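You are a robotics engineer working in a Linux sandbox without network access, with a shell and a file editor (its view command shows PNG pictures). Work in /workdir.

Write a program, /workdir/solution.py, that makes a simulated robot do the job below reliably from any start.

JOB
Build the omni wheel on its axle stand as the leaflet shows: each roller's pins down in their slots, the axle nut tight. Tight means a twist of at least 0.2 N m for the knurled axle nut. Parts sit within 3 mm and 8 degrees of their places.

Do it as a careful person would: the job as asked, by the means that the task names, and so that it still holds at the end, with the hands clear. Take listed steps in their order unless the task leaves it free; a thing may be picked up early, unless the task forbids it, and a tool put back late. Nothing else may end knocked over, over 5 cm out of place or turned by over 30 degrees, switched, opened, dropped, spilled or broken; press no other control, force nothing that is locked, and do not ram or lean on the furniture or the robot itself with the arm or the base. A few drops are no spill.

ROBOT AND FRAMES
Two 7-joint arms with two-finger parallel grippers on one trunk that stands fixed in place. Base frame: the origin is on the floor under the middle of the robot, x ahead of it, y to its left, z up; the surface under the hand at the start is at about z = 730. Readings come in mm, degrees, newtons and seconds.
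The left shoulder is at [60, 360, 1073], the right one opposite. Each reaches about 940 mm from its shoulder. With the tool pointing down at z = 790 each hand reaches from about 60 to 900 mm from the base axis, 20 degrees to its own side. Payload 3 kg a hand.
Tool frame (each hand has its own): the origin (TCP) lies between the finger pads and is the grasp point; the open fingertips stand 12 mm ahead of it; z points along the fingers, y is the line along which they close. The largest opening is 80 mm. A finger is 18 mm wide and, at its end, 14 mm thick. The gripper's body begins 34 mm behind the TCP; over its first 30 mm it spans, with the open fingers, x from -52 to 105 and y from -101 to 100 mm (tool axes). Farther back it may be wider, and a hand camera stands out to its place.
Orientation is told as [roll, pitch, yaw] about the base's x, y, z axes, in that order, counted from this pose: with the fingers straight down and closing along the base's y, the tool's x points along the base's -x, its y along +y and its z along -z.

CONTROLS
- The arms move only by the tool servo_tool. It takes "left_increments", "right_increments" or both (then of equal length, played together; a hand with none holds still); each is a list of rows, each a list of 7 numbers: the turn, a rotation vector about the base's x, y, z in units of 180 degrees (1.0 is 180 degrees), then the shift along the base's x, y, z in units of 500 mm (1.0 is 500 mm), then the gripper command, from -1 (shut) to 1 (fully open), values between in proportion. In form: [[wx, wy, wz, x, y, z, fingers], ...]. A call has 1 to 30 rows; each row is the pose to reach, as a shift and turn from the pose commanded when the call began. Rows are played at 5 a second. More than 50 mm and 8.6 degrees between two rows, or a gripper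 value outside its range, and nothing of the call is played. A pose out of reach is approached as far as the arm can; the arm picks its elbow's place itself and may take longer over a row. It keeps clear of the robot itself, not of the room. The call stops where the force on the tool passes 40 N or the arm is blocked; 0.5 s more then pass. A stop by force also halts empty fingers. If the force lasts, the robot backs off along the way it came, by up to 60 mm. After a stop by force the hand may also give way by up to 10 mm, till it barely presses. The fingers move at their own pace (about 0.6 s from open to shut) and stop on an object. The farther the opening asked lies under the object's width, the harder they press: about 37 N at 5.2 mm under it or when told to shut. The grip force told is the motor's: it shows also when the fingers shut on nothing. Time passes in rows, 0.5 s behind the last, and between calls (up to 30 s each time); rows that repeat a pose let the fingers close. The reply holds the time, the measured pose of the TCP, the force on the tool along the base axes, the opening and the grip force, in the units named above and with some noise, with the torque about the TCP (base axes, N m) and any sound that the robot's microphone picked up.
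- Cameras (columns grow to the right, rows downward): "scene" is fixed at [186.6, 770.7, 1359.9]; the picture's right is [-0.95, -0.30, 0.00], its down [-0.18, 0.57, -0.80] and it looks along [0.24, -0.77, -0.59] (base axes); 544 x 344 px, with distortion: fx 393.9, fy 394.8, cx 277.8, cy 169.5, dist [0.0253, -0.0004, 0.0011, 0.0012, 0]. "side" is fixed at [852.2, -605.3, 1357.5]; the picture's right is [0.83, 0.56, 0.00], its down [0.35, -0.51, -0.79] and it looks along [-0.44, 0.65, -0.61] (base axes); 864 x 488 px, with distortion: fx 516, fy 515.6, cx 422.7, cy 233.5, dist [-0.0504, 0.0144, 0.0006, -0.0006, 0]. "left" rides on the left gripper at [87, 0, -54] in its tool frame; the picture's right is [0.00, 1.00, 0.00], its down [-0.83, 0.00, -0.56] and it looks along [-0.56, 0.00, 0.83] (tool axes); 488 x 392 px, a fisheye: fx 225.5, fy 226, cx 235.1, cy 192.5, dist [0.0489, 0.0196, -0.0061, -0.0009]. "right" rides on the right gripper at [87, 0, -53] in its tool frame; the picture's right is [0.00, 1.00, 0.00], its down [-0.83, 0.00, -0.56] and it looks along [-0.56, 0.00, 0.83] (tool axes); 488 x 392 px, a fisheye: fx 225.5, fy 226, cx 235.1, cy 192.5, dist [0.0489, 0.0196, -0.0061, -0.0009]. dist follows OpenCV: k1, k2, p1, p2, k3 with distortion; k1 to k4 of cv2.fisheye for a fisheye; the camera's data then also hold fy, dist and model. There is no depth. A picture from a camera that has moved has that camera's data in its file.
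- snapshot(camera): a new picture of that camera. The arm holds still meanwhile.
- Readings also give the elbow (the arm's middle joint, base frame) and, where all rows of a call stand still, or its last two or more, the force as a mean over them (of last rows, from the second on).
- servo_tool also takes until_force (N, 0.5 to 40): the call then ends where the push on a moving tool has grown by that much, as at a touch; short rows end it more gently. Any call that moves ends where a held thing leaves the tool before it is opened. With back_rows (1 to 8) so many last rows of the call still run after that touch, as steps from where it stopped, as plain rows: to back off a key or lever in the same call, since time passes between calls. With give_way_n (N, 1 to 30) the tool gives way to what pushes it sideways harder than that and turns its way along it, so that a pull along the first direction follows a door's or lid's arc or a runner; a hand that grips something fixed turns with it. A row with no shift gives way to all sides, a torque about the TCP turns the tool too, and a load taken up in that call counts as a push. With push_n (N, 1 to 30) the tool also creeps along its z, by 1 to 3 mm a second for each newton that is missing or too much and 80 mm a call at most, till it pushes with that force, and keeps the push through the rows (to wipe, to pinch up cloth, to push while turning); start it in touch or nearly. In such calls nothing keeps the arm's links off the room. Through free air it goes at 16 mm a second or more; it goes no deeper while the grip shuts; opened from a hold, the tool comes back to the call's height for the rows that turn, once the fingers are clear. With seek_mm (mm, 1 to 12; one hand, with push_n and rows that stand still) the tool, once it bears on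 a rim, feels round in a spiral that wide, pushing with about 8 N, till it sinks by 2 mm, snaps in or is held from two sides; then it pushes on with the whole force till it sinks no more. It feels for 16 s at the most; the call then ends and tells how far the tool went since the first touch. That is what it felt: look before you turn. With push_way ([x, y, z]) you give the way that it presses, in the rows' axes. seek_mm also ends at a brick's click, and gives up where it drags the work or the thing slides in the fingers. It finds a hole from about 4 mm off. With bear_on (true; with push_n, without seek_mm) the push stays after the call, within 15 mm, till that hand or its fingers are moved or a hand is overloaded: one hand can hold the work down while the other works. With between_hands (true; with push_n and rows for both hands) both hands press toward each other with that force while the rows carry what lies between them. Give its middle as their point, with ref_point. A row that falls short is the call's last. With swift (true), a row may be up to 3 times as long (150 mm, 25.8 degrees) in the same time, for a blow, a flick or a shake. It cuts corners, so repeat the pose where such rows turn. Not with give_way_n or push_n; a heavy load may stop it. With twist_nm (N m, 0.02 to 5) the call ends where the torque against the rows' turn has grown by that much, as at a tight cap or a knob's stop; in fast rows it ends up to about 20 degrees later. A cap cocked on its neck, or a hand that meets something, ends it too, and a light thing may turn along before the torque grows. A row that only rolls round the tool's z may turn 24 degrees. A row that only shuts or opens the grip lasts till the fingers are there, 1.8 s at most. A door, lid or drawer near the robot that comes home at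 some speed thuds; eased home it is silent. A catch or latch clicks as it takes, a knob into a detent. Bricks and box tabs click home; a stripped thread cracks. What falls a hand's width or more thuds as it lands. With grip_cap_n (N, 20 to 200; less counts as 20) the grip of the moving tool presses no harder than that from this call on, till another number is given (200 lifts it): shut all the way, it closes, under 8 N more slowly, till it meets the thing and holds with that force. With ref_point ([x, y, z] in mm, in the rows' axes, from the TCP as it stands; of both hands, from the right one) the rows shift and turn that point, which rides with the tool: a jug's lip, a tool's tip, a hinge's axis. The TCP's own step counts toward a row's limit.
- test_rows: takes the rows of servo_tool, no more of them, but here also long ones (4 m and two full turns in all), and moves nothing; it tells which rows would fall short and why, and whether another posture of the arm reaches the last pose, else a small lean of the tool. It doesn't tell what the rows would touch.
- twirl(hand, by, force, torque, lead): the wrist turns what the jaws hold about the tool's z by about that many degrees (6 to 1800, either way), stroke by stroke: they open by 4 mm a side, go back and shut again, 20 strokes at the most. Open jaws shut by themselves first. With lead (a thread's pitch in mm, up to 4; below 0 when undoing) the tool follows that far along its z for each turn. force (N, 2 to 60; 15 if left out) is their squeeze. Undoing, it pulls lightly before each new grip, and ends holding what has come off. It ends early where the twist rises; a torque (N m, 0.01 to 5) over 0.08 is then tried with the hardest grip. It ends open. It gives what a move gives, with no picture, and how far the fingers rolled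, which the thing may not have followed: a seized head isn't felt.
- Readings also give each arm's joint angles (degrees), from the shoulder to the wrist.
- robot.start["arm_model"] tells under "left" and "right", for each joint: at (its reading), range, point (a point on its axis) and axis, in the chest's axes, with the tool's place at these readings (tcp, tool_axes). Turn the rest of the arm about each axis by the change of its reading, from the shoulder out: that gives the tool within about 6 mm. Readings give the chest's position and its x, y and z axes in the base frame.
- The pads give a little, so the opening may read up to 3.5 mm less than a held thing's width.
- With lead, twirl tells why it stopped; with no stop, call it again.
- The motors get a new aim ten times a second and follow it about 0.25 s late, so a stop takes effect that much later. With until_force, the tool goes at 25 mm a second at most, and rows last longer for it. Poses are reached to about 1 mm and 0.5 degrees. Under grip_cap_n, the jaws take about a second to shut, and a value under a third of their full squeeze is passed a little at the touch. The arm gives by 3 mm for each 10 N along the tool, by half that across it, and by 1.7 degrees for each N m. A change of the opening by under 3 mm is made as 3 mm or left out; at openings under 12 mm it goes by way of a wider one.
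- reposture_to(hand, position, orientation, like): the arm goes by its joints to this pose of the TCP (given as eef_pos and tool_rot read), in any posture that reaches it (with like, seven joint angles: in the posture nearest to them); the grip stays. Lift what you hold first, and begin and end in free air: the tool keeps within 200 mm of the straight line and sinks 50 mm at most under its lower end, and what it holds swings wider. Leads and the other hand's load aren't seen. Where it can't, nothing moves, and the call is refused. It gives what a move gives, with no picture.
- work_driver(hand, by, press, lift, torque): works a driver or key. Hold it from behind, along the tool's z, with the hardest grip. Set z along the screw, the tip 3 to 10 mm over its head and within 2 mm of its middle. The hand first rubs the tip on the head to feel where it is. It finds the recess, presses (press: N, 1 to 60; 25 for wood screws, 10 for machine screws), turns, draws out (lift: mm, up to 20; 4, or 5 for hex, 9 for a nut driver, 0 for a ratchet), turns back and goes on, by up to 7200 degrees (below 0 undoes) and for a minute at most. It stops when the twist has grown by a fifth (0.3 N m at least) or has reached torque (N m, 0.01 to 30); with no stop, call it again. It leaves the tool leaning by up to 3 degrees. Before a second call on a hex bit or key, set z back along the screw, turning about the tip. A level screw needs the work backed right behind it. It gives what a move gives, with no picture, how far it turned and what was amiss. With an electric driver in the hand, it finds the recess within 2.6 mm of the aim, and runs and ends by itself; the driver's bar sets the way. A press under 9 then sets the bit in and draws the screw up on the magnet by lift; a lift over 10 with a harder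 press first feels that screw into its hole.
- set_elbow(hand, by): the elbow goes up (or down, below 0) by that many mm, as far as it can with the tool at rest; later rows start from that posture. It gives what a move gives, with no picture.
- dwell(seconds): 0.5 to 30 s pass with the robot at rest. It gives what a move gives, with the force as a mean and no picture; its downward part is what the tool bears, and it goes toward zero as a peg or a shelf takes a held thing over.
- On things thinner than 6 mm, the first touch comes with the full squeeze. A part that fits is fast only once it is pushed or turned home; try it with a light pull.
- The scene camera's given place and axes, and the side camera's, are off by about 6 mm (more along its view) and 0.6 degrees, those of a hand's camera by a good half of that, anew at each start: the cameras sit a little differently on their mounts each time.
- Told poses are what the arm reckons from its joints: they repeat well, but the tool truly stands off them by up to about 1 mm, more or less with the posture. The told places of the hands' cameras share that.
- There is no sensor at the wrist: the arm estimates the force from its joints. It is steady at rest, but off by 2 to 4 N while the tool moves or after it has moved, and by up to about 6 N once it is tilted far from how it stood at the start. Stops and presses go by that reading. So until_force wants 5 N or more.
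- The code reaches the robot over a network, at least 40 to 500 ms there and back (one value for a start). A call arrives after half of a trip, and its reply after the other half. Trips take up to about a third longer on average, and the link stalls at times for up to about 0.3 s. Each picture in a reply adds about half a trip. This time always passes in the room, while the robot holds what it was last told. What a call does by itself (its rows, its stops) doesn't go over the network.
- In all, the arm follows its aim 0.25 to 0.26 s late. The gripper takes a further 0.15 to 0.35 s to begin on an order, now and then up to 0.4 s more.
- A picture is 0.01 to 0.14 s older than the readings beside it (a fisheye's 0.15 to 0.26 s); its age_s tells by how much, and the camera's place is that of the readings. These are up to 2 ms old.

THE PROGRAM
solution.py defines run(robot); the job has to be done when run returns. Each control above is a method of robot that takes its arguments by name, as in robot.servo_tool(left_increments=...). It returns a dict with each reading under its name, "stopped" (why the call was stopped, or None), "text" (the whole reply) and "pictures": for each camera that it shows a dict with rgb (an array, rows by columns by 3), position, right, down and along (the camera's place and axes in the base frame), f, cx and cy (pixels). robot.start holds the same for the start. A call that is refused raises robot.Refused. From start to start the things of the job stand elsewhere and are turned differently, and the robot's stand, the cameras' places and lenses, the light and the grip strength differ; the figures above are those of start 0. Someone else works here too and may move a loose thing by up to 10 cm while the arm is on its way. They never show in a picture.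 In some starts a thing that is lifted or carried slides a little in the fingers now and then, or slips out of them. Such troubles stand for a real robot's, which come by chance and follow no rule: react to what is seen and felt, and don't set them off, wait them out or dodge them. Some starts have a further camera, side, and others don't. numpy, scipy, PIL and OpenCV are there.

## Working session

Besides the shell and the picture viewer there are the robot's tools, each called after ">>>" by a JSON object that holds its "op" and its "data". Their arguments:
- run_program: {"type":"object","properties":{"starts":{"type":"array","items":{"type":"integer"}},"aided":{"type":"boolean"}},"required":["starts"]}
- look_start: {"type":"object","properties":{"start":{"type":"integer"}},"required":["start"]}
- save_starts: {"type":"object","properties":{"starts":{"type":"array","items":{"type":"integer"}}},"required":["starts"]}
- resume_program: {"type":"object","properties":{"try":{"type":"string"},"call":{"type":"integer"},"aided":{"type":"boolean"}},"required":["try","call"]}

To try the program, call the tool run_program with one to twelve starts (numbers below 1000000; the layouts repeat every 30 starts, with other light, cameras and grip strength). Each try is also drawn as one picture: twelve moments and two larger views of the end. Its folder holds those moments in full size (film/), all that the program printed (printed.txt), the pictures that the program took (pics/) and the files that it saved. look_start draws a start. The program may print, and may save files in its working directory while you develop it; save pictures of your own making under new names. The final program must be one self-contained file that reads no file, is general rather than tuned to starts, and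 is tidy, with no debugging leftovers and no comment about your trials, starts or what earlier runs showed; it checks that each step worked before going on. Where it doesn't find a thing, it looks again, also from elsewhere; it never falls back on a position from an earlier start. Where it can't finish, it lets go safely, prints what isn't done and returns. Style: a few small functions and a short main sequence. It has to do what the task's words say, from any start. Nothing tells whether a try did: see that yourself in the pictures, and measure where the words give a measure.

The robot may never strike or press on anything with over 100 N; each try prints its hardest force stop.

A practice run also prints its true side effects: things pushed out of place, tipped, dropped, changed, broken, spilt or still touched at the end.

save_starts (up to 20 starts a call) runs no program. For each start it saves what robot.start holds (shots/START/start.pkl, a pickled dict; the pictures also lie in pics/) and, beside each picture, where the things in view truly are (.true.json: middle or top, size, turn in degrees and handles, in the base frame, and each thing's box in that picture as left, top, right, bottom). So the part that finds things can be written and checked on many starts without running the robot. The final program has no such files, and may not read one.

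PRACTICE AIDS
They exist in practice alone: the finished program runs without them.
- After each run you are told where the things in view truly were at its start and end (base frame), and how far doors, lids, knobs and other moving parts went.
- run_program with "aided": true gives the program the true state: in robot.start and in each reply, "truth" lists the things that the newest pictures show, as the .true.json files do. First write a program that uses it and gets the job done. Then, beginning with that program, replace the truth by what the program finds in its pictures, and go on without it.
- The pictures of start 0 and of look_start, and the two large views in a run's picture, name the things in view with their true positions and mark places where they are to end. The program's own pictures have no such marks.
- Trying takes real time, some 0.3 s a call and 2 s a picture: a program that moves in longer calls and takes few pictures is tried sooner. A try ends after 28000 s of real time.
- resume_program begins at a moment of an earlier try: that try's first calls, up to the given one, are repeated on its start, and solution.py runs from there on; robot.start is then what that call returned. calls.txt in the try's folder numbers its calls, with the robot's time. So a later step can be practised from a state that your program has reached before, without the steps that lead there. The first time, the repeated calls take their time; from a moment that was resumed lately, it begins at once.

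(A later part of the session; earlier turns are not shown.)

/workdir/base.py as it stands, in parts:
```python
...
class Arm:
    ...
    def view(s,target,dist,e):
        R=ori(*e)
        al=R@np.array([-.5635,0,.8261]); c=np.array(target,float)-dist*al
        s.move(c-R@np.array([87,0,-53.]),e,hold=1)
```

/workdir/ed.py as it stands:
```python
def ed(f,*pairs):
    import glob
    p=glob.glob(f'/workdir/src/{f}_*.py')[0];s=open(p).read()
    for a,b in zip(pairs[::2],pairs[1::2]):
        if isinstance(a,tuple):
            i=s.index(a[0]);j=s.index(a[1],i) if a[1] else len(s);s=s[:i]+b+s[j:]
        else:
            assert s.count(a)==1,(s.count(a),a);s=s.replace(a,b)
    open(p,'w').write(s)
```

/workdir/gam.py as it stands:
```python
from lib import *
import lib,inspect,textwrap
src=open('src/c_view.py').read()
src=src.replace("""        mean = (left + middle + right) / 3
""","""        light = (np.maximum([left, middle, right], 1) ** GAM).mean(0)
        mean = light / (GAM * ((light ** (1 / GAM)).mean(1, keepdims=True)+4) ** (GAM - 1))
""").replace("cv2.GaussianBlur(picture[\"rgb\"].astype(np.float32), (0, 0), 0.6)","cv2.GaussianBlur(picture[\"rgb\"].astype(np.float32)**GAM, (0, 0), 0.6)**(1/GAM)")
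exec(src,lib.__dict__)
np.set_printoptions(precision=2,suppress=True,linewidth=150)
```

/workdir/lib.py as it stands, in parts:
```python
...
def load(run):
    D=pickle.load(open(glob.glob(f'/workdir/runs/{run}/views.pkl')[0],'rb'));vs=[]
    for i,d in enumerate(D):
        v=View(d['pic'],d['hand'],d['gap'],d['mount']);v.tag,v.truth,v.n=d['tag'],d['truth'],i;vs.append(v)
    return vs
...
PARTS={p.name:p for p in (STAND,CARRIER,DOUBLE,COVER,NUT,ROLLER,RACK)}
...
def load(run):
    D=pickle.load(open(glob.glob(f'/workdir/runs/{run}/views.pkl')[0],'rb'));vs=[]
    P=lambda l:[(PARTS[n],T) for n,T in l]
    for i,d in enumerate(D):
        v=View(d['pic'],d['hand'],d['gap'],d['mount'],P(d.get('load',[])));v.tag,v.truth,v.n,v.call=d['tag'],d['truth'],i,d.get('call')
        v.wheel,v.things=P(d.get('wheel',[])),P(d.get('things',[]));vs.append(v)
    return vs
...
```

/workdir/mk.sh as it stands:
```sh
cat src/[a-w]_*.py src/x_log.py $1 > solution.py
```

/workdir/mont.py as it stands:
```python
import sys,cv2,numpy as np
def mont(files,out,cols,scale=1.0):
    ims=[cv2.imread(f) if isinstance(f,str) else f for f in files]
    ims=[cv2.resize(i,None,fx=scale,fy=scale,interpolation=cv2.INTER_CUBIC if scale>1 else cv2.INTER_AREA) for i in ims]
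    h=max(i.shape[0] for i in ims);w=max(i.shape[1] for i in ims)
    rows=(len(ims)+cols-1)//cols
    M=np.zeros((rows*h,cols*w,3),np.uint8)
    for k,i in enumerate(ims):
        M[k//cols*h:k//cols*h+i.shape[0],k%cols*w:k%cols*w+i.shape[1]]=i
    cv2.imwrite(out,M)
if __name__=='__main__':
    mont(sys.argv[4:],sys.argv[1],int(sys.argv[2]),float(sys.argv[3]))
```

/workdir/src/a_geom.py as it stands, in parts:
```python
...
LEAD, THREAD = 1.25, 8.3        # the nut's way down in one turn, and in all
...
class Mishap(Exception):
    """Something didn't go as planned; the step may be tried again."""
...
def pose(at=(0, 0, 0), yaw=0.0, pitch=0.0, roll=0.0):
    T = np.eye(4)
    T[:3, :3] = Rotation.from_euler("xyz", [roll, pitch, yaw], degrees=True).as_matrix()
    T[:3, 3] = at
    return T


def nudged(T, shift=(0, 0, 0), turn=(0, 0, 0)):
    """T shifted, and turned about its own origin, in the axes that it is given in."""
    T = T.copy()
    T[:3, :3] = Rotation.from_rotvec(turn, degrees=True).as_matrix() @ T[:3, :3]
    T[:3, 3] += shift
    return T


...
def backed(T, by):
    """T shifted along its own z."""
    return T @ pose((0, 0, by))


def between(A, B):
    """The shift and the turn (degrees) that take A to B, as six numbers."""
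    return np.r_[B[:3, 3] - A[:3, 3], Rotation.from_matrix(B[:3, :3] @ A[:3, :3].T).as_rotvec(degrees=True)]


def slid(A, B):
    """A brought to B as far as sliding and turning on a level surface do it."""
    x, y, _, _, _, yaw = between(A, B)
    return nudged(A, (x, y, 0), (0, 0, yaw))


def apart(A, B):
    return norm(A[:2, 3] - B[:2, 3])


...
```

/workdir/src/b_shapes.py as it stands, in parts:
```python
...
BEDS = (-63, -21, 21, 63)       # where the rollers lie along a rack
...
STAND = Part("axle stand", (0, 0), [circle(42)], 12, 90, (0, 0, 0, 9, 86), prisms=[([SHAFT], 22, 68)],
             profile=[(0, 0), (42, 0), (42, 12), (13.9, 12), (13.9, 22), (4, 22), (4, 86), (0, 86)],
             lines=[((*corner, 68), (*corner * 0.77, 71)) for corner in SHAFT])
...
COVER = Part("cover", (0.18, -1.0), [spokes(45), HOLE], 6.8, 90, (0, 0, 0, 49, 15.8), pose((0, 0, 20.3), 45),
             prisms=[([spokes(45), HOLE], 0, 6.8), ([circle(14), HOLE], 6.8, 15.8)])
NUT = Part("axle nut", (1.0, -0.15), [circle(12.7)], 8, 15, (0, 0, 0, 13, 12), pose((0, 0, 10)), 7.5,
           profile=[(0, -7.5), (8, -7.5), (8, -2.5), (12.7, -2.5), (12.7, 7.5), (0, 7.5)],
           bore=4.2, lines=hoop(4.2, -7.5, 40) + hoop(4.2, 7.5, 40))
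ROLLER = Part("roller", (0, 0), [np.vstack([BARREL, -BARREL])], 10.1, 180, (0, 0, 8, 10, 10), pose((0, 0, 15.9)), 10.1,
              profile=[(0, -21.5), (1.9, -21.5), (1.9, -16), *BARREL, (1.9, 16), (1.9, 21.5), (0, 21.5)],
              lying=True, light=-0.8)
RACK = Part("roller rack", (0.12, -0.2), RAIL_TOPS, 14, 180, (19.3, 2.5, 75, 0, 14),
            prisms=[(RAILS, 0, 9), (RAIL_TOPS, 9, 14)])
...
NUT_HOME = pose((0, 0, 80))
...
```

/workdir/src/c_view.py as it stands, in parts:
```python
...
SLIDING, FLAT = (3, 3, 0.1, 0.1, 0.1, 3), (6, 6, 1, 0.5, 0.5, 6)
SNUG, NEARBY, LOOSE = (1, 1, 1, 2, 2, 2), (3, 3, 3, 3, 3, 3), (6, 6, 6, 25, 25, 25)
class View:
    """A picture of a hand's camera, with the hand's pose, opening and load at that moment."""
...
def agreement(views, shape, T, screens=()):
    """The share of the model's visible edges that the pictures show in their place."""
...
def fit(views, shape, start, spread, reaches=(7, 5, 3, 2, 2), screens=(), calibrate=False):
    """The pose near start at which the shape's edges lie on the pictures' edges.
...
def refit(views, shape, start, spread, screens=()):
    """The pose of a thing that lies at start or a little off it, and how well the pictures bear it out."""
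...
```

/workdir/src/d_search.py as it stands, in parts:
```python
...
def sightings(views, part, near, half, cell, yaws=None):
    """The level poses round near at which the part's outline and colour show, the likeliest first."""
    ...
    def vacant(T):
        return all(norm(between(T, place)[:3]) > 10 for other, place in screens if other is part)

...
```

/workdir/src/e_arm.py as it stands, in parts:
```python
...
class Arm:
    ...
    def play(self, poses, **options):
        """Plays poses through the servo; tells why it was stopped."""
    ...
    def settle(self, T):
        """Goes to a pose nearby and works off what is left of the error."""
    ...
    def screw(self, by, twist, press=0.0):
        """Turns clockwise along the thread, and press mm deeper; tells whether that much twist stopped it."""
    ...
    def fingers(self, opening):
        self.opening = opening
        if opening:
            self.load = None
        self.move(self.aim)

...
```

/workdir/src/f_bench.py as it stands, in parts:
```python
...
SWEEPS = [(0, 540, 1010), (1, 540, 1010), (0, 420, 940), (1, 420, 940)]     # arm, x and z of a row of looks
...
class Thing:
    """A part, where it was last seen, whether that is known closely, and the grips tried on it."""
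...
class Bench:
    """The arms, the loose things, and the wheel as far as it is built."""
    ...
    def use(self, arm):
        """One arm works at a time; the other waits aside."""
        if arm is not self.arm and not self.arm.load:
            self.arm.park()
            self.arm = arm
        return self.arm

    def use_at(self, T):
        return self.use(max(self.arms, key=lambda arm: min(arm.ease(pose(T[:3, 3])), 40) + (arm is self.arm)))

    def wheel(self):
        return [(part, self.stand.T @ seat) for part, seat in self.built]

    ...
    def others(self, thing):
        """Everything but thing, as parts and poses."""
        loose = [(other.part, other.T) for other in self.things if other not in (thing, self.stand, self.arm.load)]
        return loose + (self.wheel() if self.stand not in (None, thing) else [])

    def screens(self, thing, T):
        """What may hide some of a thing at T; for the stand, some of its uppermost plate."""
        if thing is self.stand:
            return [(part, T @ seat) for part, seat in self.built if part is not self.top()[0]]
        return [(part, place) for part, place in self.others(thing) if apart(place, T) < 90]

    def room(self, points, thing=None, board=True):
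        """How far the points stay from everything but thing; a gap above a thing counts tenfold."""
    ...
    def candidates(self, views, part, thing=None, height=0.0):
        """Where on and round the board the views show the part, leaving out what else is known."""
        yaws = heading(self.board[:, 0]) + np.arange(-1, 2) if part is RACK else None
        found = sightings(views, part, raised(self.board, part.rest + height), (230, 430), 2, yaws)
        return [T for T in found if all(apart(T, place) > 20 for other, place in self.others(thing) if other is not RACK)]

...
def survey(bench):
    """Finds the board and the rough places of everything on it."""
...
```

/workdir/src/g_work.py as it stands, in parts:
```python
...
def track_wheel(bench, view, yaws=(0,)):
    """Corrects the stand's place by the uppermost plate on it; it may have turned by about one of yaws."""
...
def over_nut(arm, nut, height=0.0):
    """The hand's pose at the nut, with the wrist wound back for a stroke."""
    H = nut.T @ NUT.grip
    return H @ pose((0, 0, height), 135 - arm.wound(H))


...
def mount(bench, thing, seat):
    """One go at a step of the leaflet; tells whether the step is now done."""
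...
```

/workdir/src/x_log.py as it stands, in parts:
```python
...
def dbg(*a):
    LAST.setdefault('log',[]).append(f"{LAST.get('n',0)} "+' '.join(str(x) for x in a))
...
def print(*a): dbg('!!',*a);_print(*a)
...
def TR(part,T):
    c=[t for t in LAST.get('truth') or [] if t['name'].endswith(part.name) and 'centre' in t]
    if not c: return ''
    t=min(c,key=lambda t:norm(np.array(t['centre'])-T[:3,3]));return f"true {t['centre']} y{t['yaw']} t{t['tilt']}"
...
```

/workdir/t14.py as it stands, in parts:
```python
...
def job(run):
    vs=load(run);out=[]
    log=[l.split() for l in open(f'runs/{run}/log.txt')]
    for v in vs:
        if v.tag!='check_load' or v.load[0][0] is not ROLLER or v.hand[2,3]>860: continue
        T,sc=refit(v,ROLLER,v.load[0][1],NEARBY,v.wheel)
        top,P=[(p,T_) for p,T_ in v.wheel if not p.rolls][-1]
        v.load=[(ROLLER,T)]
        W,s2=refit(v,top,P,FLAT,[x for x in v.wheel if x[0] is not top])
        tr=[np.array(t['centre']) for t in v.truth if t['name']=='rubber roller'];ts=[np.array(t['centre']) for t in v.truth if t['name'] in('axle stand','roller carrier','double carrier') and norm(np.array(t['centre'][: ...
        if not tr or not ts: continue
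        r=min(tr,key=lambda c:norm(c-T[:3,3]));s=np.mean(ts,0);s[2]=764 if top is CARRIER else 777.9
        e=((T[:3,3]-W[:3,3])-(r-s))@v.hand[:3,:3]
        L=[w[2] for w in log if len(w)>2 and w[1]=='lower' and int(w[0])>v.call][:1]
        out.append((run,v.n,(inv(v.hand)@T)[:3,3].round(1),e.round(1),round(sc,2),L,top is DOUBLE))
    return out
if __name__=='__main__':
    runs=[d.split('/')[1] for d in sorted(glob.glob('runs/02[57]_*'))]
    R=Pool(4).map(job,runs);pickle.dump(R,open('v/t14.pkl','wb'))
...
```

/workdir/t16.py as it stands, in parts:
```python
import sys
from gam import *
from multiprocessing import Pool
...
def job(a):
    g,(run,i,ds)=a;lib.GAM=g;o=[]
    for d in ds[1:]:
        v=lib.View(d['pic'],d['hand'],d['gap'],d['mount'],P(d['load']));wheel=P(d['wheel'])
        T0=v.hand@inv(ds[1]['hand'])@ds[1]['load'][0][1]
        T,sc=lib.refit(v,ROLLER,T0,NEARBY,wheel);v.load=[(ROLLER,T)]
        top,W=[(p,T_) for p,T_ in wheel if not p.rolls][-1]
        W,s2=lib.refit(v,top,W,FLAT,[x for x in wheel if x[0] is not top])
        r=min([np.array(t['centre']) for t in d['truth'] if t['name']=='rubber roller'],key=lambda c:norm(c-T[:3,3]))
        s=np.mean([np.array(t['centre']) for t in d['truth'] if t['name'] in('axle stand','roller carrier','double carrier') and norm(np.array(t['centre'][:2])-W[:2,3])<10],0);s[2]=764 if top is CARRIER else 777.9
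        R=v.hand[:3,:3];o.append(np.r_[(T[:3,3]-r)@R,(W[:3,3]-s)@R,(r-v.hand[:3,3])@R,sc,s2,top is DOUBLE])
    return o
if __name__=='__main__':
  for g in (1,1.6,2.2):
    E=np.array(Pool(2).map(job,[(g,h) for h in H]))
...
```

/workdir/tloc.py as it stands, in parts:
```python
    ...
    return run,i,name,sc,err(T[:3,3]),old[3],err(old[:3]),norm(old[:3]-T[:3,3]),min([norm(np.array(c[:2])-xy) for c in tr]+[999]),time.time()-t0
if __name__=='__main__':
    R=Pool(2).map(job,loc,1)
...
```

```bash
cd /workdir; python3 - <<'E'
from ed import ed
ed('d',('    seen = next(filter','    ray ='),'''    seen = next(filter(vacant, sightings(views, part, guess, (45, 45), 1.5)), None)
    if seen is None:
        return guess, 0.0
''','''            NUT: [pose(''','''            ROLLER: [pose((x, 0, 0), yaw) for x in (0, -7, 7) for yaw in (0, -25, 25)],
            NUT: [pose(''')
E
time python3 tloc.py 'roller' | grep -v "027_start1'"; time python3 tloc.py '.*(carrier|cover|rack|stand)';  time python3 tloc.py 'axle nut'
```

```text
roller 102 ok 64 old ok 62 score ok [0.4  0.49 0.64] err 1.367018801030289 bad scores [0.35 0.33 0.32 0.3  0.28 0.28 0.27 0.27] time 1.9881068210975796
('025_start7', 45, 'roller') [0.49 2.17 0.5  1.41 3.2  2.78 3.35]
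('025_start7', 63, 'roller') [0.47 0.53 0.54 0.45 0.25 0.64 3.33]
('025_start7', 69, 'roller') [0.49 3.26 0.56 0.51 3.11 0.28 3.35]
('025_start7', 87, 'roller') [0.48 2.09 0.51 1.59 3.32 0.12 3.32]
('025_start7', 93, 'roller') [0.5  0.37 0.53 0.3  0.18 0.53 3.38]
('027_start2', 73, 'roller') [ 0.4   0.77  0.18 28.81 29.58 25.29  2.37]
axle stand 31 ok 31 old ok 31 score ok [0.57 0.58 0.68] err 0.8816650511330653 bad scores [] time 2.2845812997510357
cover 45 ok 45 old ok 45 score ok [0.58 0.69 0.84] err 0.8646920428946709 bad scores [] time 1.1226834138234456
double carrier 49 ok 46 old ok 47 score ok [0.62 0.68 0.78] err 1.244195791679147 bad scores [0. 0. 0.] time 1.303210195229978
roller carrier 56 ok 53 old ok 54 score ok [0.   0.63 0.71] err 0.9927788820397767 bad scores [0. 0. 0.] time 0.8716929342065539
roller rack 62 ok 0 old ok 0 score ok  err  bad scores [0.84 0.75 0.75 0.75 0.75 0.74 0.74 0.74] time 1.451907250189012
('024_start0', 13, 'roller rack') [  0.74  99.     0.66  99.     2.58 999.     1.5 ]
('024_start15', 10, 'roller rack') [  0.7   99.     0.49  99.    41.53 999.     1.41]
('024_start15', 20, 'roller rack') [  0.7   99.     0.63  99.     2.11 999.     1.38]
('025_start0', 13, 'roller rack') [  0.73  99.     0.67  99.     1.59 999.     1.44]
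('025_start0', 49, 'double carrier') [ 0.    5.1   0.8   1.33 12.86  4.91  0.08]
('025_start15', 10, 'roller rack') [  0.73  99.     0.51  99.    41.67 999.     1.35]
('027_start1', 22, 'roller rack') [  0.42  99.     0.36  99.     2.43 999.     1.38]
('027_start1', 29, 'roller rack') [  0.84  99.     0.65  99.    41.98 999.     2.33]
('027_start1', 74, 'roller carrier') [0.   5.52 0.26 2.38 4.19 5.56 0.07]
('027_start1', 127, 'roller carrier') [0.   0.85 0.24 2.14 3.28 0.94 0.07]
axle nut 71 ok 69 old ok 69 score ok [0.59 0.63 0.8 ] err 0.9872608319835204 bad scores [0.72 0.  ] time 4.340779096307889
('024_start0', 108, 'axle nut') [  0.72  99.     0.74  99.     0.23 999.     3.7 ]
real	1m43.011s
user	3m22.538s
sys	0m0.565s

real	2m44.783s
user	5m20.549s
sys	0m0.764s

real	2m36.406s
user	5m5.776s
sys	0m0.684s
```

```bash
cd /workdir; python3 - <<'E'
from ed import ed
ed('d',('    seen = next(filter','    ray ='),'''    seen = next(filter(vacant, sightings(views, part, guess, (45, 45), 1.5)), guess)
    if part is ROLLER and seen is guess:
        return guess, 0.0
''',('    fits = [refit(',None),'''    fits = [refit(views, part, start, LOOSE, screens) for start in (guess, *starts)]
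    return likeliest((T, vacant(T) * score) for T, score in fits)


def fit_camera(views, part, guess):
    """Corrects the camera's seat on the hand till the views agree on a part on the board; gives its pose."""
    starts = [nudged(guess, (x, y, 0)) for x in (-6, 0, 6) for y in (-6, 0, 6)]
    singly = [likeliest(refit([view], part, T, (6, 6, 6, 0.5, 0.5, 3)) for T in starts)[0] for view in views]
    effects = np.vstack([np.c_[view.told[:3, :3], -np.eye(3, 2)] for view in views])
    shifts = np.linalg.pinv(effects) @ np.concatenate([between(T, guess)[:3] for T in singly])
    views[0].mount[:3, 3] += shifts[:3]
    return fit(views, part, nudged(guess, (*shifts[3:], 0)), FLAT, (7, 5, 3, 2, 2), calibrate=True)


''')
ed('c','''    return fits[best], scores[best]
''','''    return fits[best], scores[best]


def likeliest(fits):
    return max(fits, key=lambda pair: pair[1])
''')
ed('g','max((refit([view], top, P @ level, spread, bench.screens(stand, P)) for P in starts), key=lambda pair: pair[1])','likeliest(refit([view], top, P @ level, spread, bench.screens(stand, P)) for P in starts)')
E
cat > tcal.py <<'E'
from lib import *
import sys,re,time
from multiprocessing import Pool
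np.set_printoptions(precision=2,suppress=True,linewidth=170)
def job(a):
    run,i,name,ds,line=a;part=PARTS[name];M=np.eye(4);vs=[View(d['pic'],d['hand'],d['gap'],M) for d in ds];d=ds[-1]
    xy=np.mean([(v.hand@pose((-25,0,0)))[:2,3] for v in vs],0)
    g=min([T for n,T in d['things'] if n==name],key=lambda T:norm(T[:2,3]-xy))
    T=fit_camera(vs,part,g);sc=np.array([agreement([v],part,T) for v in vs])
    return f"{run} {line.split()[2]} {name[-7:]} {between(g,T)[:3].round(1)} diff {between(d['mount'],M)} {sc} {'BAD' if sc.min()<.55 else ''} old {min(eval(line[line.rindex('['):]))}",sc.min(),norm(between(d['mount'],M)[:3])
if __name__=='__main__':
    R=Pool(2).map(job,pickle.load(open('v/cal.pkl','rb')),1)
    for r in R:
        if r[1]<.62 or r[2]>.9: print(r[0])
    print(np.percentile([r[1] for r in R],[0,10,50]),np.percentile([r[2] for r in R],[10,50,90]))
E
time python3 tcal.py
```

```text
024_start18 right er rack [-1.   5.4 -0.3] diff [ 0.66  0.78  0.09  0.22 -0.19 -0.14] [0.65 0.69 0.69]  old 0.67
024_start6 right er rack [-1.6  1.4  0. ] diff [ 0.17  0.32 -0.02  0.15 -0.08 -0.05] [0.62 0.7  0.65]  old 0.63
025_start6 right er rack [-1.7  1.1  0.1] diff [ 0.22  0.31  0.02  0.14 -0.11 -0.08] [0.62 0.7  0.71]  old 0.65
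027_start1 left cover [-2.7 -2.3  0.2] diff [ 0.02  0.64 -0.66  0.29  0.3   0.25] [0.88 0.78 0.43] BAD old 0.39
027_start1 right er rack [ 0.4 -1.6  0.3] diff [-0.38  2.87  7.17 -0.05  0.15  0.12] [0.62 0.71 0.72]  old 0.18
027_start1 right er rack [ 2.2 -0.4  0.2] diff [ 0.01  2.86  7.02 -0.06  0.23  0.16] [0.61 0.74 0.71]  old 0.28
027_start13 left cover [-0.1 -1.3 -0. ] diff [ 0.17  0.15  0.19  0.11 -0.03 -0.07] [0.88 0.56 0.9 ]  old 0.52
027_start18 right er rack [-0.9  5.6 -0.3] diff [ 0.58  0.92  0.21  0.27 -0.17 -0.12] [0.65 0.66 0.66]  old 0.66
027_start4 left er rack [ 2.8 -4.1 -0. ] diff [-2.09 -3.19 -1.79 -0.18 -0.03  0.04] [0.27 0.61 0.67] BAD old 0.32
027_start4 left er rack [ 2.7 -3.1 -0. ] diff [-2.1  -3.3  -2.   -0.19  0.01  0.05] [0.27 0.58 0.67] BAD old 0.31
027_start9 left er rack [ 1.9  4.  -0.1] diff [-2.33 -2.93 -1.52 -0.16 -0.06  0.05] [0.29 0.74 0.6 ] BAD old 0.26
[0.27 0.62 0.71] [0.16 0.3  0.9 ]
real	1m5.759s
user	2m8.594s
sys	0m0.619s
```

```bash
cd /workdir; for d in runs/027_start{12,7,4,3,14,18,13}; do echo $d $(grep ' plan axle' $d/log.txt | tail -1 | cut -d' ' -f5) $(grep '  nut ' $d/log.txt | sed -E 's/.*true \[([-0-9]+).0, ([-0-9]+).0, 785.0\] y([-0-9]+).0.*/\1,\2\/\3/'); done; grep stroke runs/027_start12/log.txt; grep -A3 -B8 'the thread' runs/027_start14/log.txt | cut -c1-200; grep -E 'nut' runs/027_start14/log.txt | head -24 | cut -c1-200
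```

```text
runs/027_start12 left 498,14/42 498,13/37 499,11/35 499,9/23 499,9/23 498,6/13 500,5/-3 501,3/-9 502,1/-16 502,1/-17 502,1/-17 504,-1/-26 506,-2/-72
runs/027_start7 left 493,64/-42 498,65/-55 500,66/-56 502,68/-59 503,69/-62 503,71/-63 505,72/-68 509,71/-77 510,71/-79 510,71/-79 511,71/-80 512,71/-85 512,71/-87 512,71/-125
runs/027_start4 left 583,53/148 584,52/141 585,52/126 585,52/126 588,52/121 591,54/117 592,54/115 593,54/115 593,54/114 593,53/115 594,53/111 596,53/99 598,52/71
runs/027_start3 left 286,55/-163 286,55/-163 288,55/-166 288,55/-166 288,54/180 289,55/179 290,55/176 291,55/175 292,56/174 292,55/174 292,55/173 293,54/166 294,53/143
runs/027_start14 right 691,-139/-16 690,-139/-17 690,-139/-17 690,-139/-17 690,-138/-18 689,-138/-19 688,-138/-21 687,-138/-22 687,-138/-22 687,-138/-22 686,-138/-23 686,-138/-23 686,-138/-23 686,-138/-24 686,-137/-24 685,-137/-25 685,-136/-33
runs/027_start18 left 560,52/30 559,52/29 557,50/23 557,50/23 557,50/23 556,49/21 555,49/20 555,49/20 555,49/20 555,49/20 555,49/20 555,49/19 555,49/19 555,49/20 554,49/19 555,49/11
runs/027_start13 left 512,100/67 513,101/65 514,102/63 516,103/59 517,104/56 518,106/54 521,108/48 521,109/46 522,110/45 522,110/47 524,109/12
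478  stroke False 270 24.4 F[-2.3, -0.9, -0.4] Tz -0.12 gf 43.8 t 670.0
486  stroke False 270 24.4 F[1.5, 0.6, -1.0] Tz 0.08 gf 44.1 t 691.3
498  stroke False 270 24.4 F[-5.2, -1.6, -0.2] Tz -0.04 gf 43.9 t 716.9
508  stroke False 270 24.4 F[-0.5, 3.5, 0.3] Tz -0.13 gf 44.0 t 740.4
516  stroke False 270 24.4 F[2.2, -1.6, -0.9] Tz 0.02 gf 44.1 t 762.1
528  stroke False 270 24.4 F[-1.9, 1.3, -2.4] Tz -0.09 gf 44.2 t 789.2
539  stroke False 270 24.4 F[-1.6, -0.1, -0.1] Tz -0.04 gf 44.0 t 815.0
550  stroke False 173 24.4 F[-0.8, -4.1, -1.6] Tz -0.05 gf 43.8 t 837.6
988  wheel [ 0.  -1.1  0.  -0.1  0.1  0.3] 0.75
988  nut 159 7.5 0.71 true [691.0, -139.0, 830.0] y-178.0 t0 true [691.0, -139.0, 785.0] y-16.0 t0
992  stroke False 270 24.7 F[-0.1, -3.2, -0.6] Tz -0.29 gf 26.1 t 1407.2
996  wheel [ 0.8 -0.6 -0.1 -0.1  0.2 -0.9] 0.73
996  nut 160 6.5 0.58 true [690.0, -139.0, 829.0] y-87.0 t0 true [690.0, -139.0, 785.0] y-17.0 t0
1001  stroke False 270 24.7 F[2.5, -0.4, 1.4] Tz -0.35 gf 25.5 t 1431.0
1005  wheel [ 0.3  0.  -0.1 -0.2  0.1 -0.4] 0.74
1005  nut 161 5.25 0.42 true [690.0, -139.0, 828.0] y4.0 t0 true [690.0, -139.0, 785.0] y-17.0 t0
1005 !! mounting the axle nut: it isn't on the thread
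1011 locate cover 162 [689.7 -138.2 798.9 | r0.2 p0.5 y73.8] 0.68 true [690.0, -138.0, 807.0] y74.0 t0
1017 locate axle nut 165 [689.9 -138.2 827.7 | r0.6 p0.2 y-130.1] 0.85 true [690.0, -139.0, 828.0] y4.0 t0
1022  wheel [-0.4 -0.8 -0.1 -0.1  0.1  0.1] 0.72
805 locate axle nut 123 [642.5 -385.9 736.5 | r0.0 p1.2 y95.1] 0.9 true [643.0, -386.0, 737.0] y-178.0 t0
805 plan axle nut right [642.5 -385.9 747.5 | r0.0 p0.0 y50.1] 0 22.5
817 !! mounting the axle nut: it slipped out of the fingers
830 locate axle nut 130 [623.1 -360.8 737.2 | r-180.0 p0.5 y-180.0] 0.72 true [624.0, -361.0, 737.0] y-33.0 t180
830 plan axle nut right [623.2 -359.7 746.1 | r-0.5 p-25.0 y86.3] 211.0 8.7
856 !! mounting the axle nut: the fingers don't go down round it
868 locate axle nut 137 [623.1 -360.8 736.8 | r-179.9 p0.4 y165.0] 0.7 true [624.0, -361.0, 737.0] y-33.0 t180
868 plan axle nut right [624.2 -363.2 745.4 | r0.3 p48.0 y-65.0] 210.62903295663958 5.2
887 !! mounting the axle nut: the fingers don't go down round it
900 locate axle nut 144 [623.3 -360.8 736.7 | r-179.6 p0.5 y164.9] 0.68 true [624.0, -361.0, 737.0] y-33.0 t180
900 plan axle nut right [623.3 -363.4 747.3 | r0.5 p48.0 y-87.2] 222.4631832491345 18.7
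929 locate axle nut 148 [465.4 -66.1 754.0 | r175.7 p86.9 y-170.9] 0.69 true [466.0, -66.0, 755.0] y103.0 t90
929 plan axle nut right [473.6 -64.1 759.2 | r0.0 p48.0 y13.4] 120.08059121402124 25.0
957 locate axle nut 152 [459.7 -56.9 748.7 | r-0.2 p1.3 y44.6] 0.97 true [460.0, -57.0, 749.0] y-177.0 t0
957 plan axle nut right [459.7 -56.9 759.5 | r0.0 p0.0 y14.6] 0 55.0
988  nut 159 7.5 0.71 true [691.0, -139.0, 830.0] y-178.0 t0 true [691.0, -139.0, 785.0] y-16.0 t0
996  nut 160 6.5 0.58 true [690.0, -139.0, 829.0] y-87.0 t0 true [690.0, -139.0, 785.0] y-17.0 t0
1005  nut 161 5.25 0.42 true [690.0, -139.0, 828.0] y4.0 t0 true [690.0, -139.0, 785.0] y-17.0 t0
1005 !! mounting the axle nut: it isn't on the thread
1017 locate axle nut 165 [689.9 -138.2 827.7 | r0.6 p0.2 y-130.1] 0.85 true [690.0, -139.0, 828.0] y4.0 t0
1022  nut 168 5.25 0.53 true [690.0, -139.0, 828.0] y4.0 t0 true [690.0, -139.0, 785.0] y-17.0 t0
1034  nut 169 4.5 0.47 true [690.0, -138.0, 827.0] y94.0 t0 true [690.0, -138.0, 785.0] y-18.0 t0
1046  nut 170 3.5 0.5 true [689.0, -138.0, 826.0] y-176.0 t0 true [689.0, -138.0, 785.0] y-19.0 t0
1058  nut 171 2.25 0.48 true [688.0, -138.0, 825.0] y-86.0 t0 true [688.0, -138.0, 785.0] y-21.0 t0
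```

```bash
cd /workdir; cat > tnut.py <<'E'
from lib import *
import sys,re
from multiprocessing import Pool
np.set_printoptions(precision=2,suppress=True,linewidth=170)
def job(run):
    vs=load(run);L=[l for l in open(f'runs/{run}/log.txt') if l.split()[1:2]==['nut']]
    if len(L)<8: return
    ns=[int(l.split()[2]) for l in L];rel=np.array([np.subtract(*[float(x) for x in re.findall(r' y(\S+)',l)]) for l in L])
    d=(-np.diff(rel)+20)%360-20;h=np.r_[np.cumsum(d[::-1])[::-1],0]/360*LEAD;o=[]
    for n,ht in zip(ns,h):
        v=vs[n];St=v.wheel[0][1];built=[(p,inv(St)@T) for p,T in v.wheel];lev=built[-1][1]
        T,sc=likeliest(refit([v],COVER,St@pose(yaw=y)@lev,FLAT,[(p,St@pose(yaw=y)@s) for p,s in built[:-1]]) for y in (0,-15,-30,-45))
        dz=T[2,3]-(St@lev)[2,3];St=slid(St,T@inv(lev));wh=[(p,St@s) for p,s in built];home=St@NUT_HOME;H=np.arange(-2,14,.25)
        s=ndimage.uniform_filter([agreement([v],NUT,backed(home,x),wh) for x in H],5);h1=H[s.argmax()]
        N=fit([v],NUT,backed(home,h1),(.3,.3,2,.5,.5,.1),(3,2,2),wh)
        o.append([h1-ht,s.max(),h1-dz-ht,N[2,3]-home[2,3]-ht,N[2,3]-home[2,3]-dz-ht,agreement([v],NUT,N,wh)])
    o=np.array(o);return f"{run} mean {o.mean(0)} sd {o.std(0)[[0,2,3,4]]} min {o.min(0)[[1,5]]} total {h[0]:.2f}"
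if __name__=='__main__':
    for r in Pool(2).map(job,[d.split('/')[1] for d in sorted(glob.glob('runs/02[57]_*'))],1):
        if r: print(r)
E
time python3 tnut.py
```

```text
025_start0 mean [ 0.21  0.65 -0.03  0.34  0.1   0.83] sd [0.25 0.26 0.22 0.22] min [0.57 0.77] total 7.60
025_start11 mean [0.81 0.66 0.28 0.99 0.46 0.8 ] sd [0.15 0.12 0.12 0.07] min [0.6  0.69] total 7.58
025_start15 mean [-0.02  0.51 -0.09  0.15  0.08  0.69] sd [0.1  0.1  0.09 0.09] min [0.45 0.61] total 7.59
025_start6 mean [0.45 0.73 0.3  0.59 0.44 0.83] sd [0.16 0.1  0.14 0.06] min [0.65 0.73] total 7.59
027_start12 mean [0.49 0.68 0.1  0.64 0.25 0.8 ] sd [0.13 0.15 0.13 0.13] min [0.61 0.76] total 7.60
027_start13 mean [0.75 0.59 0.16 0.9  0.31 0.82] sd [0.24 0.17 0.19 0.11] min [0.54 0.74] total 7.59
027_start14 mean [-0.25  0.5  -0.06 -0.04  0.15  0.8 ] sd [0.18 0.11 0.18 0.1 ] min [0.44 0.73] total 7.58
027_start16 mean [ 0.12  0.51 -0.25  0.29 -0.08  0.72] sd [0.12 0.11 0.12 0.06] min [0.47 0.67] total 7.61
027_start18 mean [-0.08  0.68  0.02  0.06  0.16  0.81] sd [0.17 0.08 0.14 0.07] min [0.62 0.75] total 7.58
027_start3 mean [0.74 0.71 0.1  0.88 0.24 0.83] sd [0.15 0.12 0.12 0.07] min [0.57 0.74] total 7.60
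027_start4 mean [0.71 0.66 0.21 0.84 0.35 0.83] sd [0.22 0.09 0.18 0.08] min [0.54 0.71] total 7.59
027_start7 mean [ 0.38  0.58 -0.05  0.56  0.13  0.78] sd [0.16 0.19 0.13 0.14] min [0.45 0.72] total 7.61
027_start8 mean [0.42 0.59 0.09 0.57 0.24 0.81] sd [0.22 0.17 0.19 0.13] min [0.5 0.7] total 7.60
real	1m52.191s
user	3m25.779s
sys	0m3.635s
```

```bash
cd /workdir; python3 - <<'E'
from ed import ed
ed('c',('SLIDING, FLAT','\n\nclass View'),'''SLIDING, FLAT, AFLOAT = (3, 3, 0.1, 0.1, 0.1, 3), (6, 6, 1, 0.5, 0.5, 6), (6, 6, 6, 0.5, 0.5, 3)
SNUG, NEARBY, LOOSE = (1, 1, 1, 2, 2, 2), (3, 3, 3, 3, 3, 3), (6, 6, 6, 25, 25, 25)
HELD, THREADED = (0.7, 0.7, 3, 3, 3, 3), (0.3, 0.3, 3, 0.5, 0.5, 0.1)
''')
ed('d','(6, 6, 6, 0.5, 0.5, 3)','AFLOAT')
ed('e',('    def screw','        stopped = self.play(poses, twist'),'''    def screw(self, by, twist, shift):
        """Turns clockwise along the thread, with a further shift; tells whether that much twist stopped it."""
        shift, turn = np.subtract(shift, (0, 0, LEAD * by / 360)), -by * self.aim[:3, 2]
        poses = [nudged(self.aim, share * shift, share * turn) for share in np.linspace(0, 1, int(by / 8) + 2)[1:]]
''')
ed('f',('        return [T for T in found if all','        middle = pose('),'''        known = [place for other, place in self.others(thing) if (other is RACK) == (part is RACK)]
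        return [T for T in found if all(apart(T, place) > (90 if part is RACK else 20) for place in known)]

    def circle(self, arm, T, yaws=(-30, 30, 90)):
        """Pictures of a place from several sides, from as near as there is room."""
''',('        bench.things, bench.stand = [], None','        if len(bench.things)'),'''        bench.things, bench.stand = [], None
        for bench.board, part in product(boards[:1], wanted):
            bench.things += [Thing(part, T) for T in bench.candidates(views, part)[:1]]
''',('        bench.use(arm)\n        views','        dbg(\'calib'),'''        views = bench.circle(bench.use(arm), thing.T, (-60, 20, 100))
        T = fit_camera(views, thing.part, thing.T)
''',('    yield thing.T @ seat','\n\ndef at_rest'),'''    yield thing.T @ seat
    searched = {arm: [] for arm in bench.arms}
    for sweep in SWEEPS:
        found, before = bench.candidates(bench.sweep(*sweep), part, thing, seat[2, 3]), searched[bench.arm]
        for T in islice((T for T in found if all(apart(T, place) > 30 for place in before)), 3):
            before.append(T)
            yield T
''','bench.circle(guess)','bench.circle(bench.use_at(guess), guess)','(0.4 if part is ROLLER','(0.36 if part is ROLLER')
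ed('a','import product','import islice, product')
ed('g','arm.load.T, NEARBY, bench','arm.load.T, HELD, bench',
'''it may have turned by about one of yaws."""
''','''it may have turned by about one of yaws.

    Gives the stand's pose just as this picture has it.
    """
''','''    stand.T = slid(stand.T, T @ inv(level))
''','''    stand.T = slid(stand.T, T @ inv(level))
    return T @ inv(level)
''',('    track_wheel(bench, view, (0, -15','\n\ndef run_down'),'''    home = track_wheel(bench, view, (0, -15, -30, -45)) @ NUT_HOME
    T, score = likeliest(refit([view], NUT, backed(home, h), THREADED, bench.wheel()) for h in (0, 3, 6, 9))
    height = (inv(home) @ T)[2, 3]
    dbg(' nut', view.n, round(height, 2), round(score, 2), TR(NUT, home), TR(STAND, home))
    if score < 0.45:
        raise Mishap("it isn't on the thread")
    nut.T = backed(bench.stand.T @ NUT_HOME, height)
    arm.settle(over_nut(arm, nut))
    arm.fingers(0)
    return height
''','''    """Turns the nut in long strokes till it is just over the cover; tells how far over."""
''','''    """Turns the nut in long strokes, keeping the stand in place, till it is nearly down; tells how nearly."""
    place = bench.stand.T
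''','360 / LEAD), 0.4)','360 / LEAD), 0.4, between(bench.stand.T, place)[:3] / 2)','press=2.5','(0, 0, -2.5)')
E
sed -i 's/N=fit(\[v\],NUT,backed(home,h1),(.3,.3,2,.5,.5,.1),(3,2,2),wh)/N=likeliest(refit([v],NUT,backed(T@inv(lev)@NUT_HOME,x),THREADED,wh) for x in (0,3,6,9))[0]/' tnut.py; python3 tnut.py
sed -i 's/^from gam import \*/from lib import *\nimport lib;np.set_printoptions(precision=2,suppress=True,linewidth=150)/; s/ROLLER,T0,NEARBY/ROLLER,T0,(g,g,3,3,3,3)/; s/for g in (1,1.6,2.2)/for g in (3,.7,.4)/; /true in hand/d' t16.py; python3 t16.py | cut -d' ' -f1-6,20-
```

```text
025_start0 mean [ 0.21  0.65 -0.03  0.38  0.14  0.84] sd [0.25 0.26 0.17 0.17] min [0.57 0.78] total 7.60
025_start11 mean [0.81 0.66 0.28 1.04 0.51 0.81] sd [0.15 0.12 0.12 0.05] min [0.6  0.72] total 7.58
025_start15 mean [-0.02  0.51 -0.09  0.13  0.05  0.69] sd [0.1  0.1  0.07 0.08] min [0.45 0.61] total 7.59
025_start6 mean [0.45 0.73 0.3  0.51 0.36 0.82] sd [0.16 0.1  0.14 0.07] min [0.65 0.74] total 7.59
027_start12 mean [0.49 0.68 0.1  0.58 0.19 0.79] sd [0.13 0.15 0.13 0.13] min [0.61 0.76] total 7.60
027_start13 mean [0.75 0.59 0.16 0.76 0.17 0.81] sd [0.24 0.17 0.18 0.09] min [0.54 0.74] total 7.59
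027_start14 mean [-0.25  0.5  -0.06 -0.03  0.16  0.82] sd [0.18 0.11 0.13 0.06] min [0.44 0.76] total 7.58
027_start16 mean [ 0.12  0.51 -0.25  0.35 -0.02  0.73] sd [0.12 0.11 0.12 0.08] min [0.47 0.67] total 7.61
027_start18 mean [-0.08  0.68  0.02  0.05  0.15  0.82] sd [0.17 0.08 0.16 0.08] min [0.62 0.76] total 7.58
027_start3 mean [0.74 0.71 0.1  0.82 0.18 0.82] sd [0.15 0.12 0.12 0.09] min [0.57 0.76] total 7.60
027_start4 mean [0.71 0.66 0.21 0.79 0.29 0.82] sd [0.22 0.09 0.18 0.1 ] min [0.54 0.71] total 7.59
027_start7 mean [ 0.38  0.58 -0.05  0.57  0.14  0.78] sd [0.16 0.19 0.15 0.14] min [0.45 0.73] total 7.61
027_start8 mean [0.42 0.59 0.09 0.46 0.14 0.79] sd [0.22 0.17 0.14 0.08] min [0.5  0.67] total 7.60multiprocessing.pool.RemoteTraceback: 
"""
Traceback (most recent call last):
  File "/workdir/t16.py", line 12, in job
    T,sc=lib.refit(v,ROLLER,T0,(g,g,3,3,3,3),wheel);v.load=[(ROLLER,T)]
         ~~~~~~~~~^^^^^^^^^^^^^^^^^^^^^^^^^^^^^^^^^
  File "/workdir/src/c_view.py", line 113, in refit
    fits = [fit(views, shape, start, spread, reaches, screens) for reaches in ((3, 2, 2), (12, 8, 5, 3, 2, 2))]
            ~~~^^^^^^^^^^^^^^^^^^^^^^^^^^^^^^^^^^^^^^^^^^^^^^^
  File "/workdir/src/c_view.py", line 86, in fit
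    T, mount = start, views[0].mount
                      ~~~~~^^^
TypeError: 'View' object is not subscriptable
"""

The above exception was the direct cause of the following exception:

Traceback (most recent call last):
  File "/workdir/t16.py", line 21, in <module>
    E=np.array(Pool(2).map(job,[(g,h) for h in H]))
               ~~~~~~~~~~~^^^^^^^^^^^^^^^^^^^^^^^^
TypeError: 'View' object is not subscriptable
```

```bash
cd /workdir; sed -i "s/refit(v,/refit([v],/g; s/'roller',np.median(e\[:,:3\],0).*'rel'/'rel'/" t16.py; python3 t16.py
```

```text
3 view 0 upper 0 69 rel [-0.01  0.24  0.12] [0.49 0.48 0.5 ] [0.93 0.67]
3 view 0 upper 1 65 rel [-0.02  0.16 -0.04] [0.76 0.61 0.8 ] [0.89 0.77]
3 view 1 upper 0 69 rel [ 0.36  0.09 -0.22] [1.19 0.59 0.7 ] [0.67 0.74]
3 view 1 upper 1 65 rel [-0.02  0.1  -0.28] [0.57 0.49 0.42] [0.84 0.79]
0.7 view 0 upper 0 69 rel [0.06 0.29 0.04] [0.58 0.48 0.48] [0.92 0.67]
0.7 view 0 upper 1 65 rel [ 0.08  0.1  -0.15] [0.75 0.61 0.75] [0.88 0.77]
0.7 view 1 upper 0 69 rel [ 0.33  0.18 -0.29] [0.77 0.63 0.55] [0.65 0.74]
0.7 view 1 upper 1 65 rel [ 0.09  0.1  -0.4 ] [0.8  0.53 0.53] [0.83 0.79]
0.4 view 0 upper 0 69 rel [0.15 0.31 0.08] [0.75 0.53 0.56] [0.92 0.67]
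0.4 view 0 upper 1 65 rel [ 0.29  0.14 -0.17] [0.99 0.72 0.87] [0.86 0.77]
0.4 view 1 upper 0 69 rel [ 0.29  0.24 -0.3 ] [0.84 0.76 0.6 ] [0.63 0.74]
0.4 view 1 upper 1 65 rel [ 0.19  0.04 -0.51] [1.06 0.64 0.7 ] [0.8  0.79]
```

```bash
cd /workdir; sed -i 's/HELD, THREADED = (0.7, 0.7,/HELD, THREADED = (1.2, 1.2,/' src/c_view.py; cat > tsur.py <<'E'
from lib import *
from multiprocessing import Pool
sw=[x for x in pickle.load(open('v/sw.pkl','rb')) if x[1]==0]
def job(a):
    run,i,ds=a;vs=[View(d['pic'],d['hand'],d['gap'],np.eye(4)) for d in ds]
    b=Bench.__new__(Bench);b.arm=type('A',(),{'load':None});b.stand=None;b.things=[];b.sweep=lambda *a:vs
    try: survey(b)
    except Failed: return run,'FAILED'
    tr=[t for d in ds for t in d['truth'] or []]
    e=[round(min([norm(np.array(t['centre'][:2])-x.T[:2,3]) for t in tr if t['name'].endswith(x.part.name)]+[99])) for x in b.things[:5]]
    e+=[round(max(min(norm(np.array(t['centre'][:2])-(x.T@pose((0,y,0)))[:2,3]) for t in tr if t['name']=='rubber roller') for y in BEDS)) for x in b.things[5:]]
    return run,e
if __name__=='__main__': print([r for r in Pool(2).map(job,sw) if r[1]=='FAILED' or max(r[1])>7],len(sw))
E
python3 tsur.py; sh mk.sh; python3 -c "import solution"
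```

```text
[('022_start0', [3, 4, 3, 15, 3, 4, 5]), ('024_start0', [3, 4, 3, 15, 3, 4, 5]), ('024_start11', [7, 8, 7, 6, 9, 6, 6]), ('024_start15', [5, 1, 5, 10, 10, 5, 6]), ('024_start18', [9, 6, 6, 5, 7, 6, 5]), ('025_start0', [3, 4, 3, 13, 3, 4, 5]), ('025_start11', [7, 9, 7, 8, 9, 6, 6]), ('025_start15', [5, 1, 5, 10, 10, 5, 6]), ('025_start18', [9, 6, 6, 5, 7, 5, 6]), ('027_start1', [4, 3, 4, 8, 3, 4, 2]), ('027_start14', [4, 4, 4, 17, 6, 6, 7]), ('027_start18', [9, 6, 6, 5, 7, 5, 6]), ('027_start9', [7, 8, 7, 8, 8, 6, 6])] 30
```

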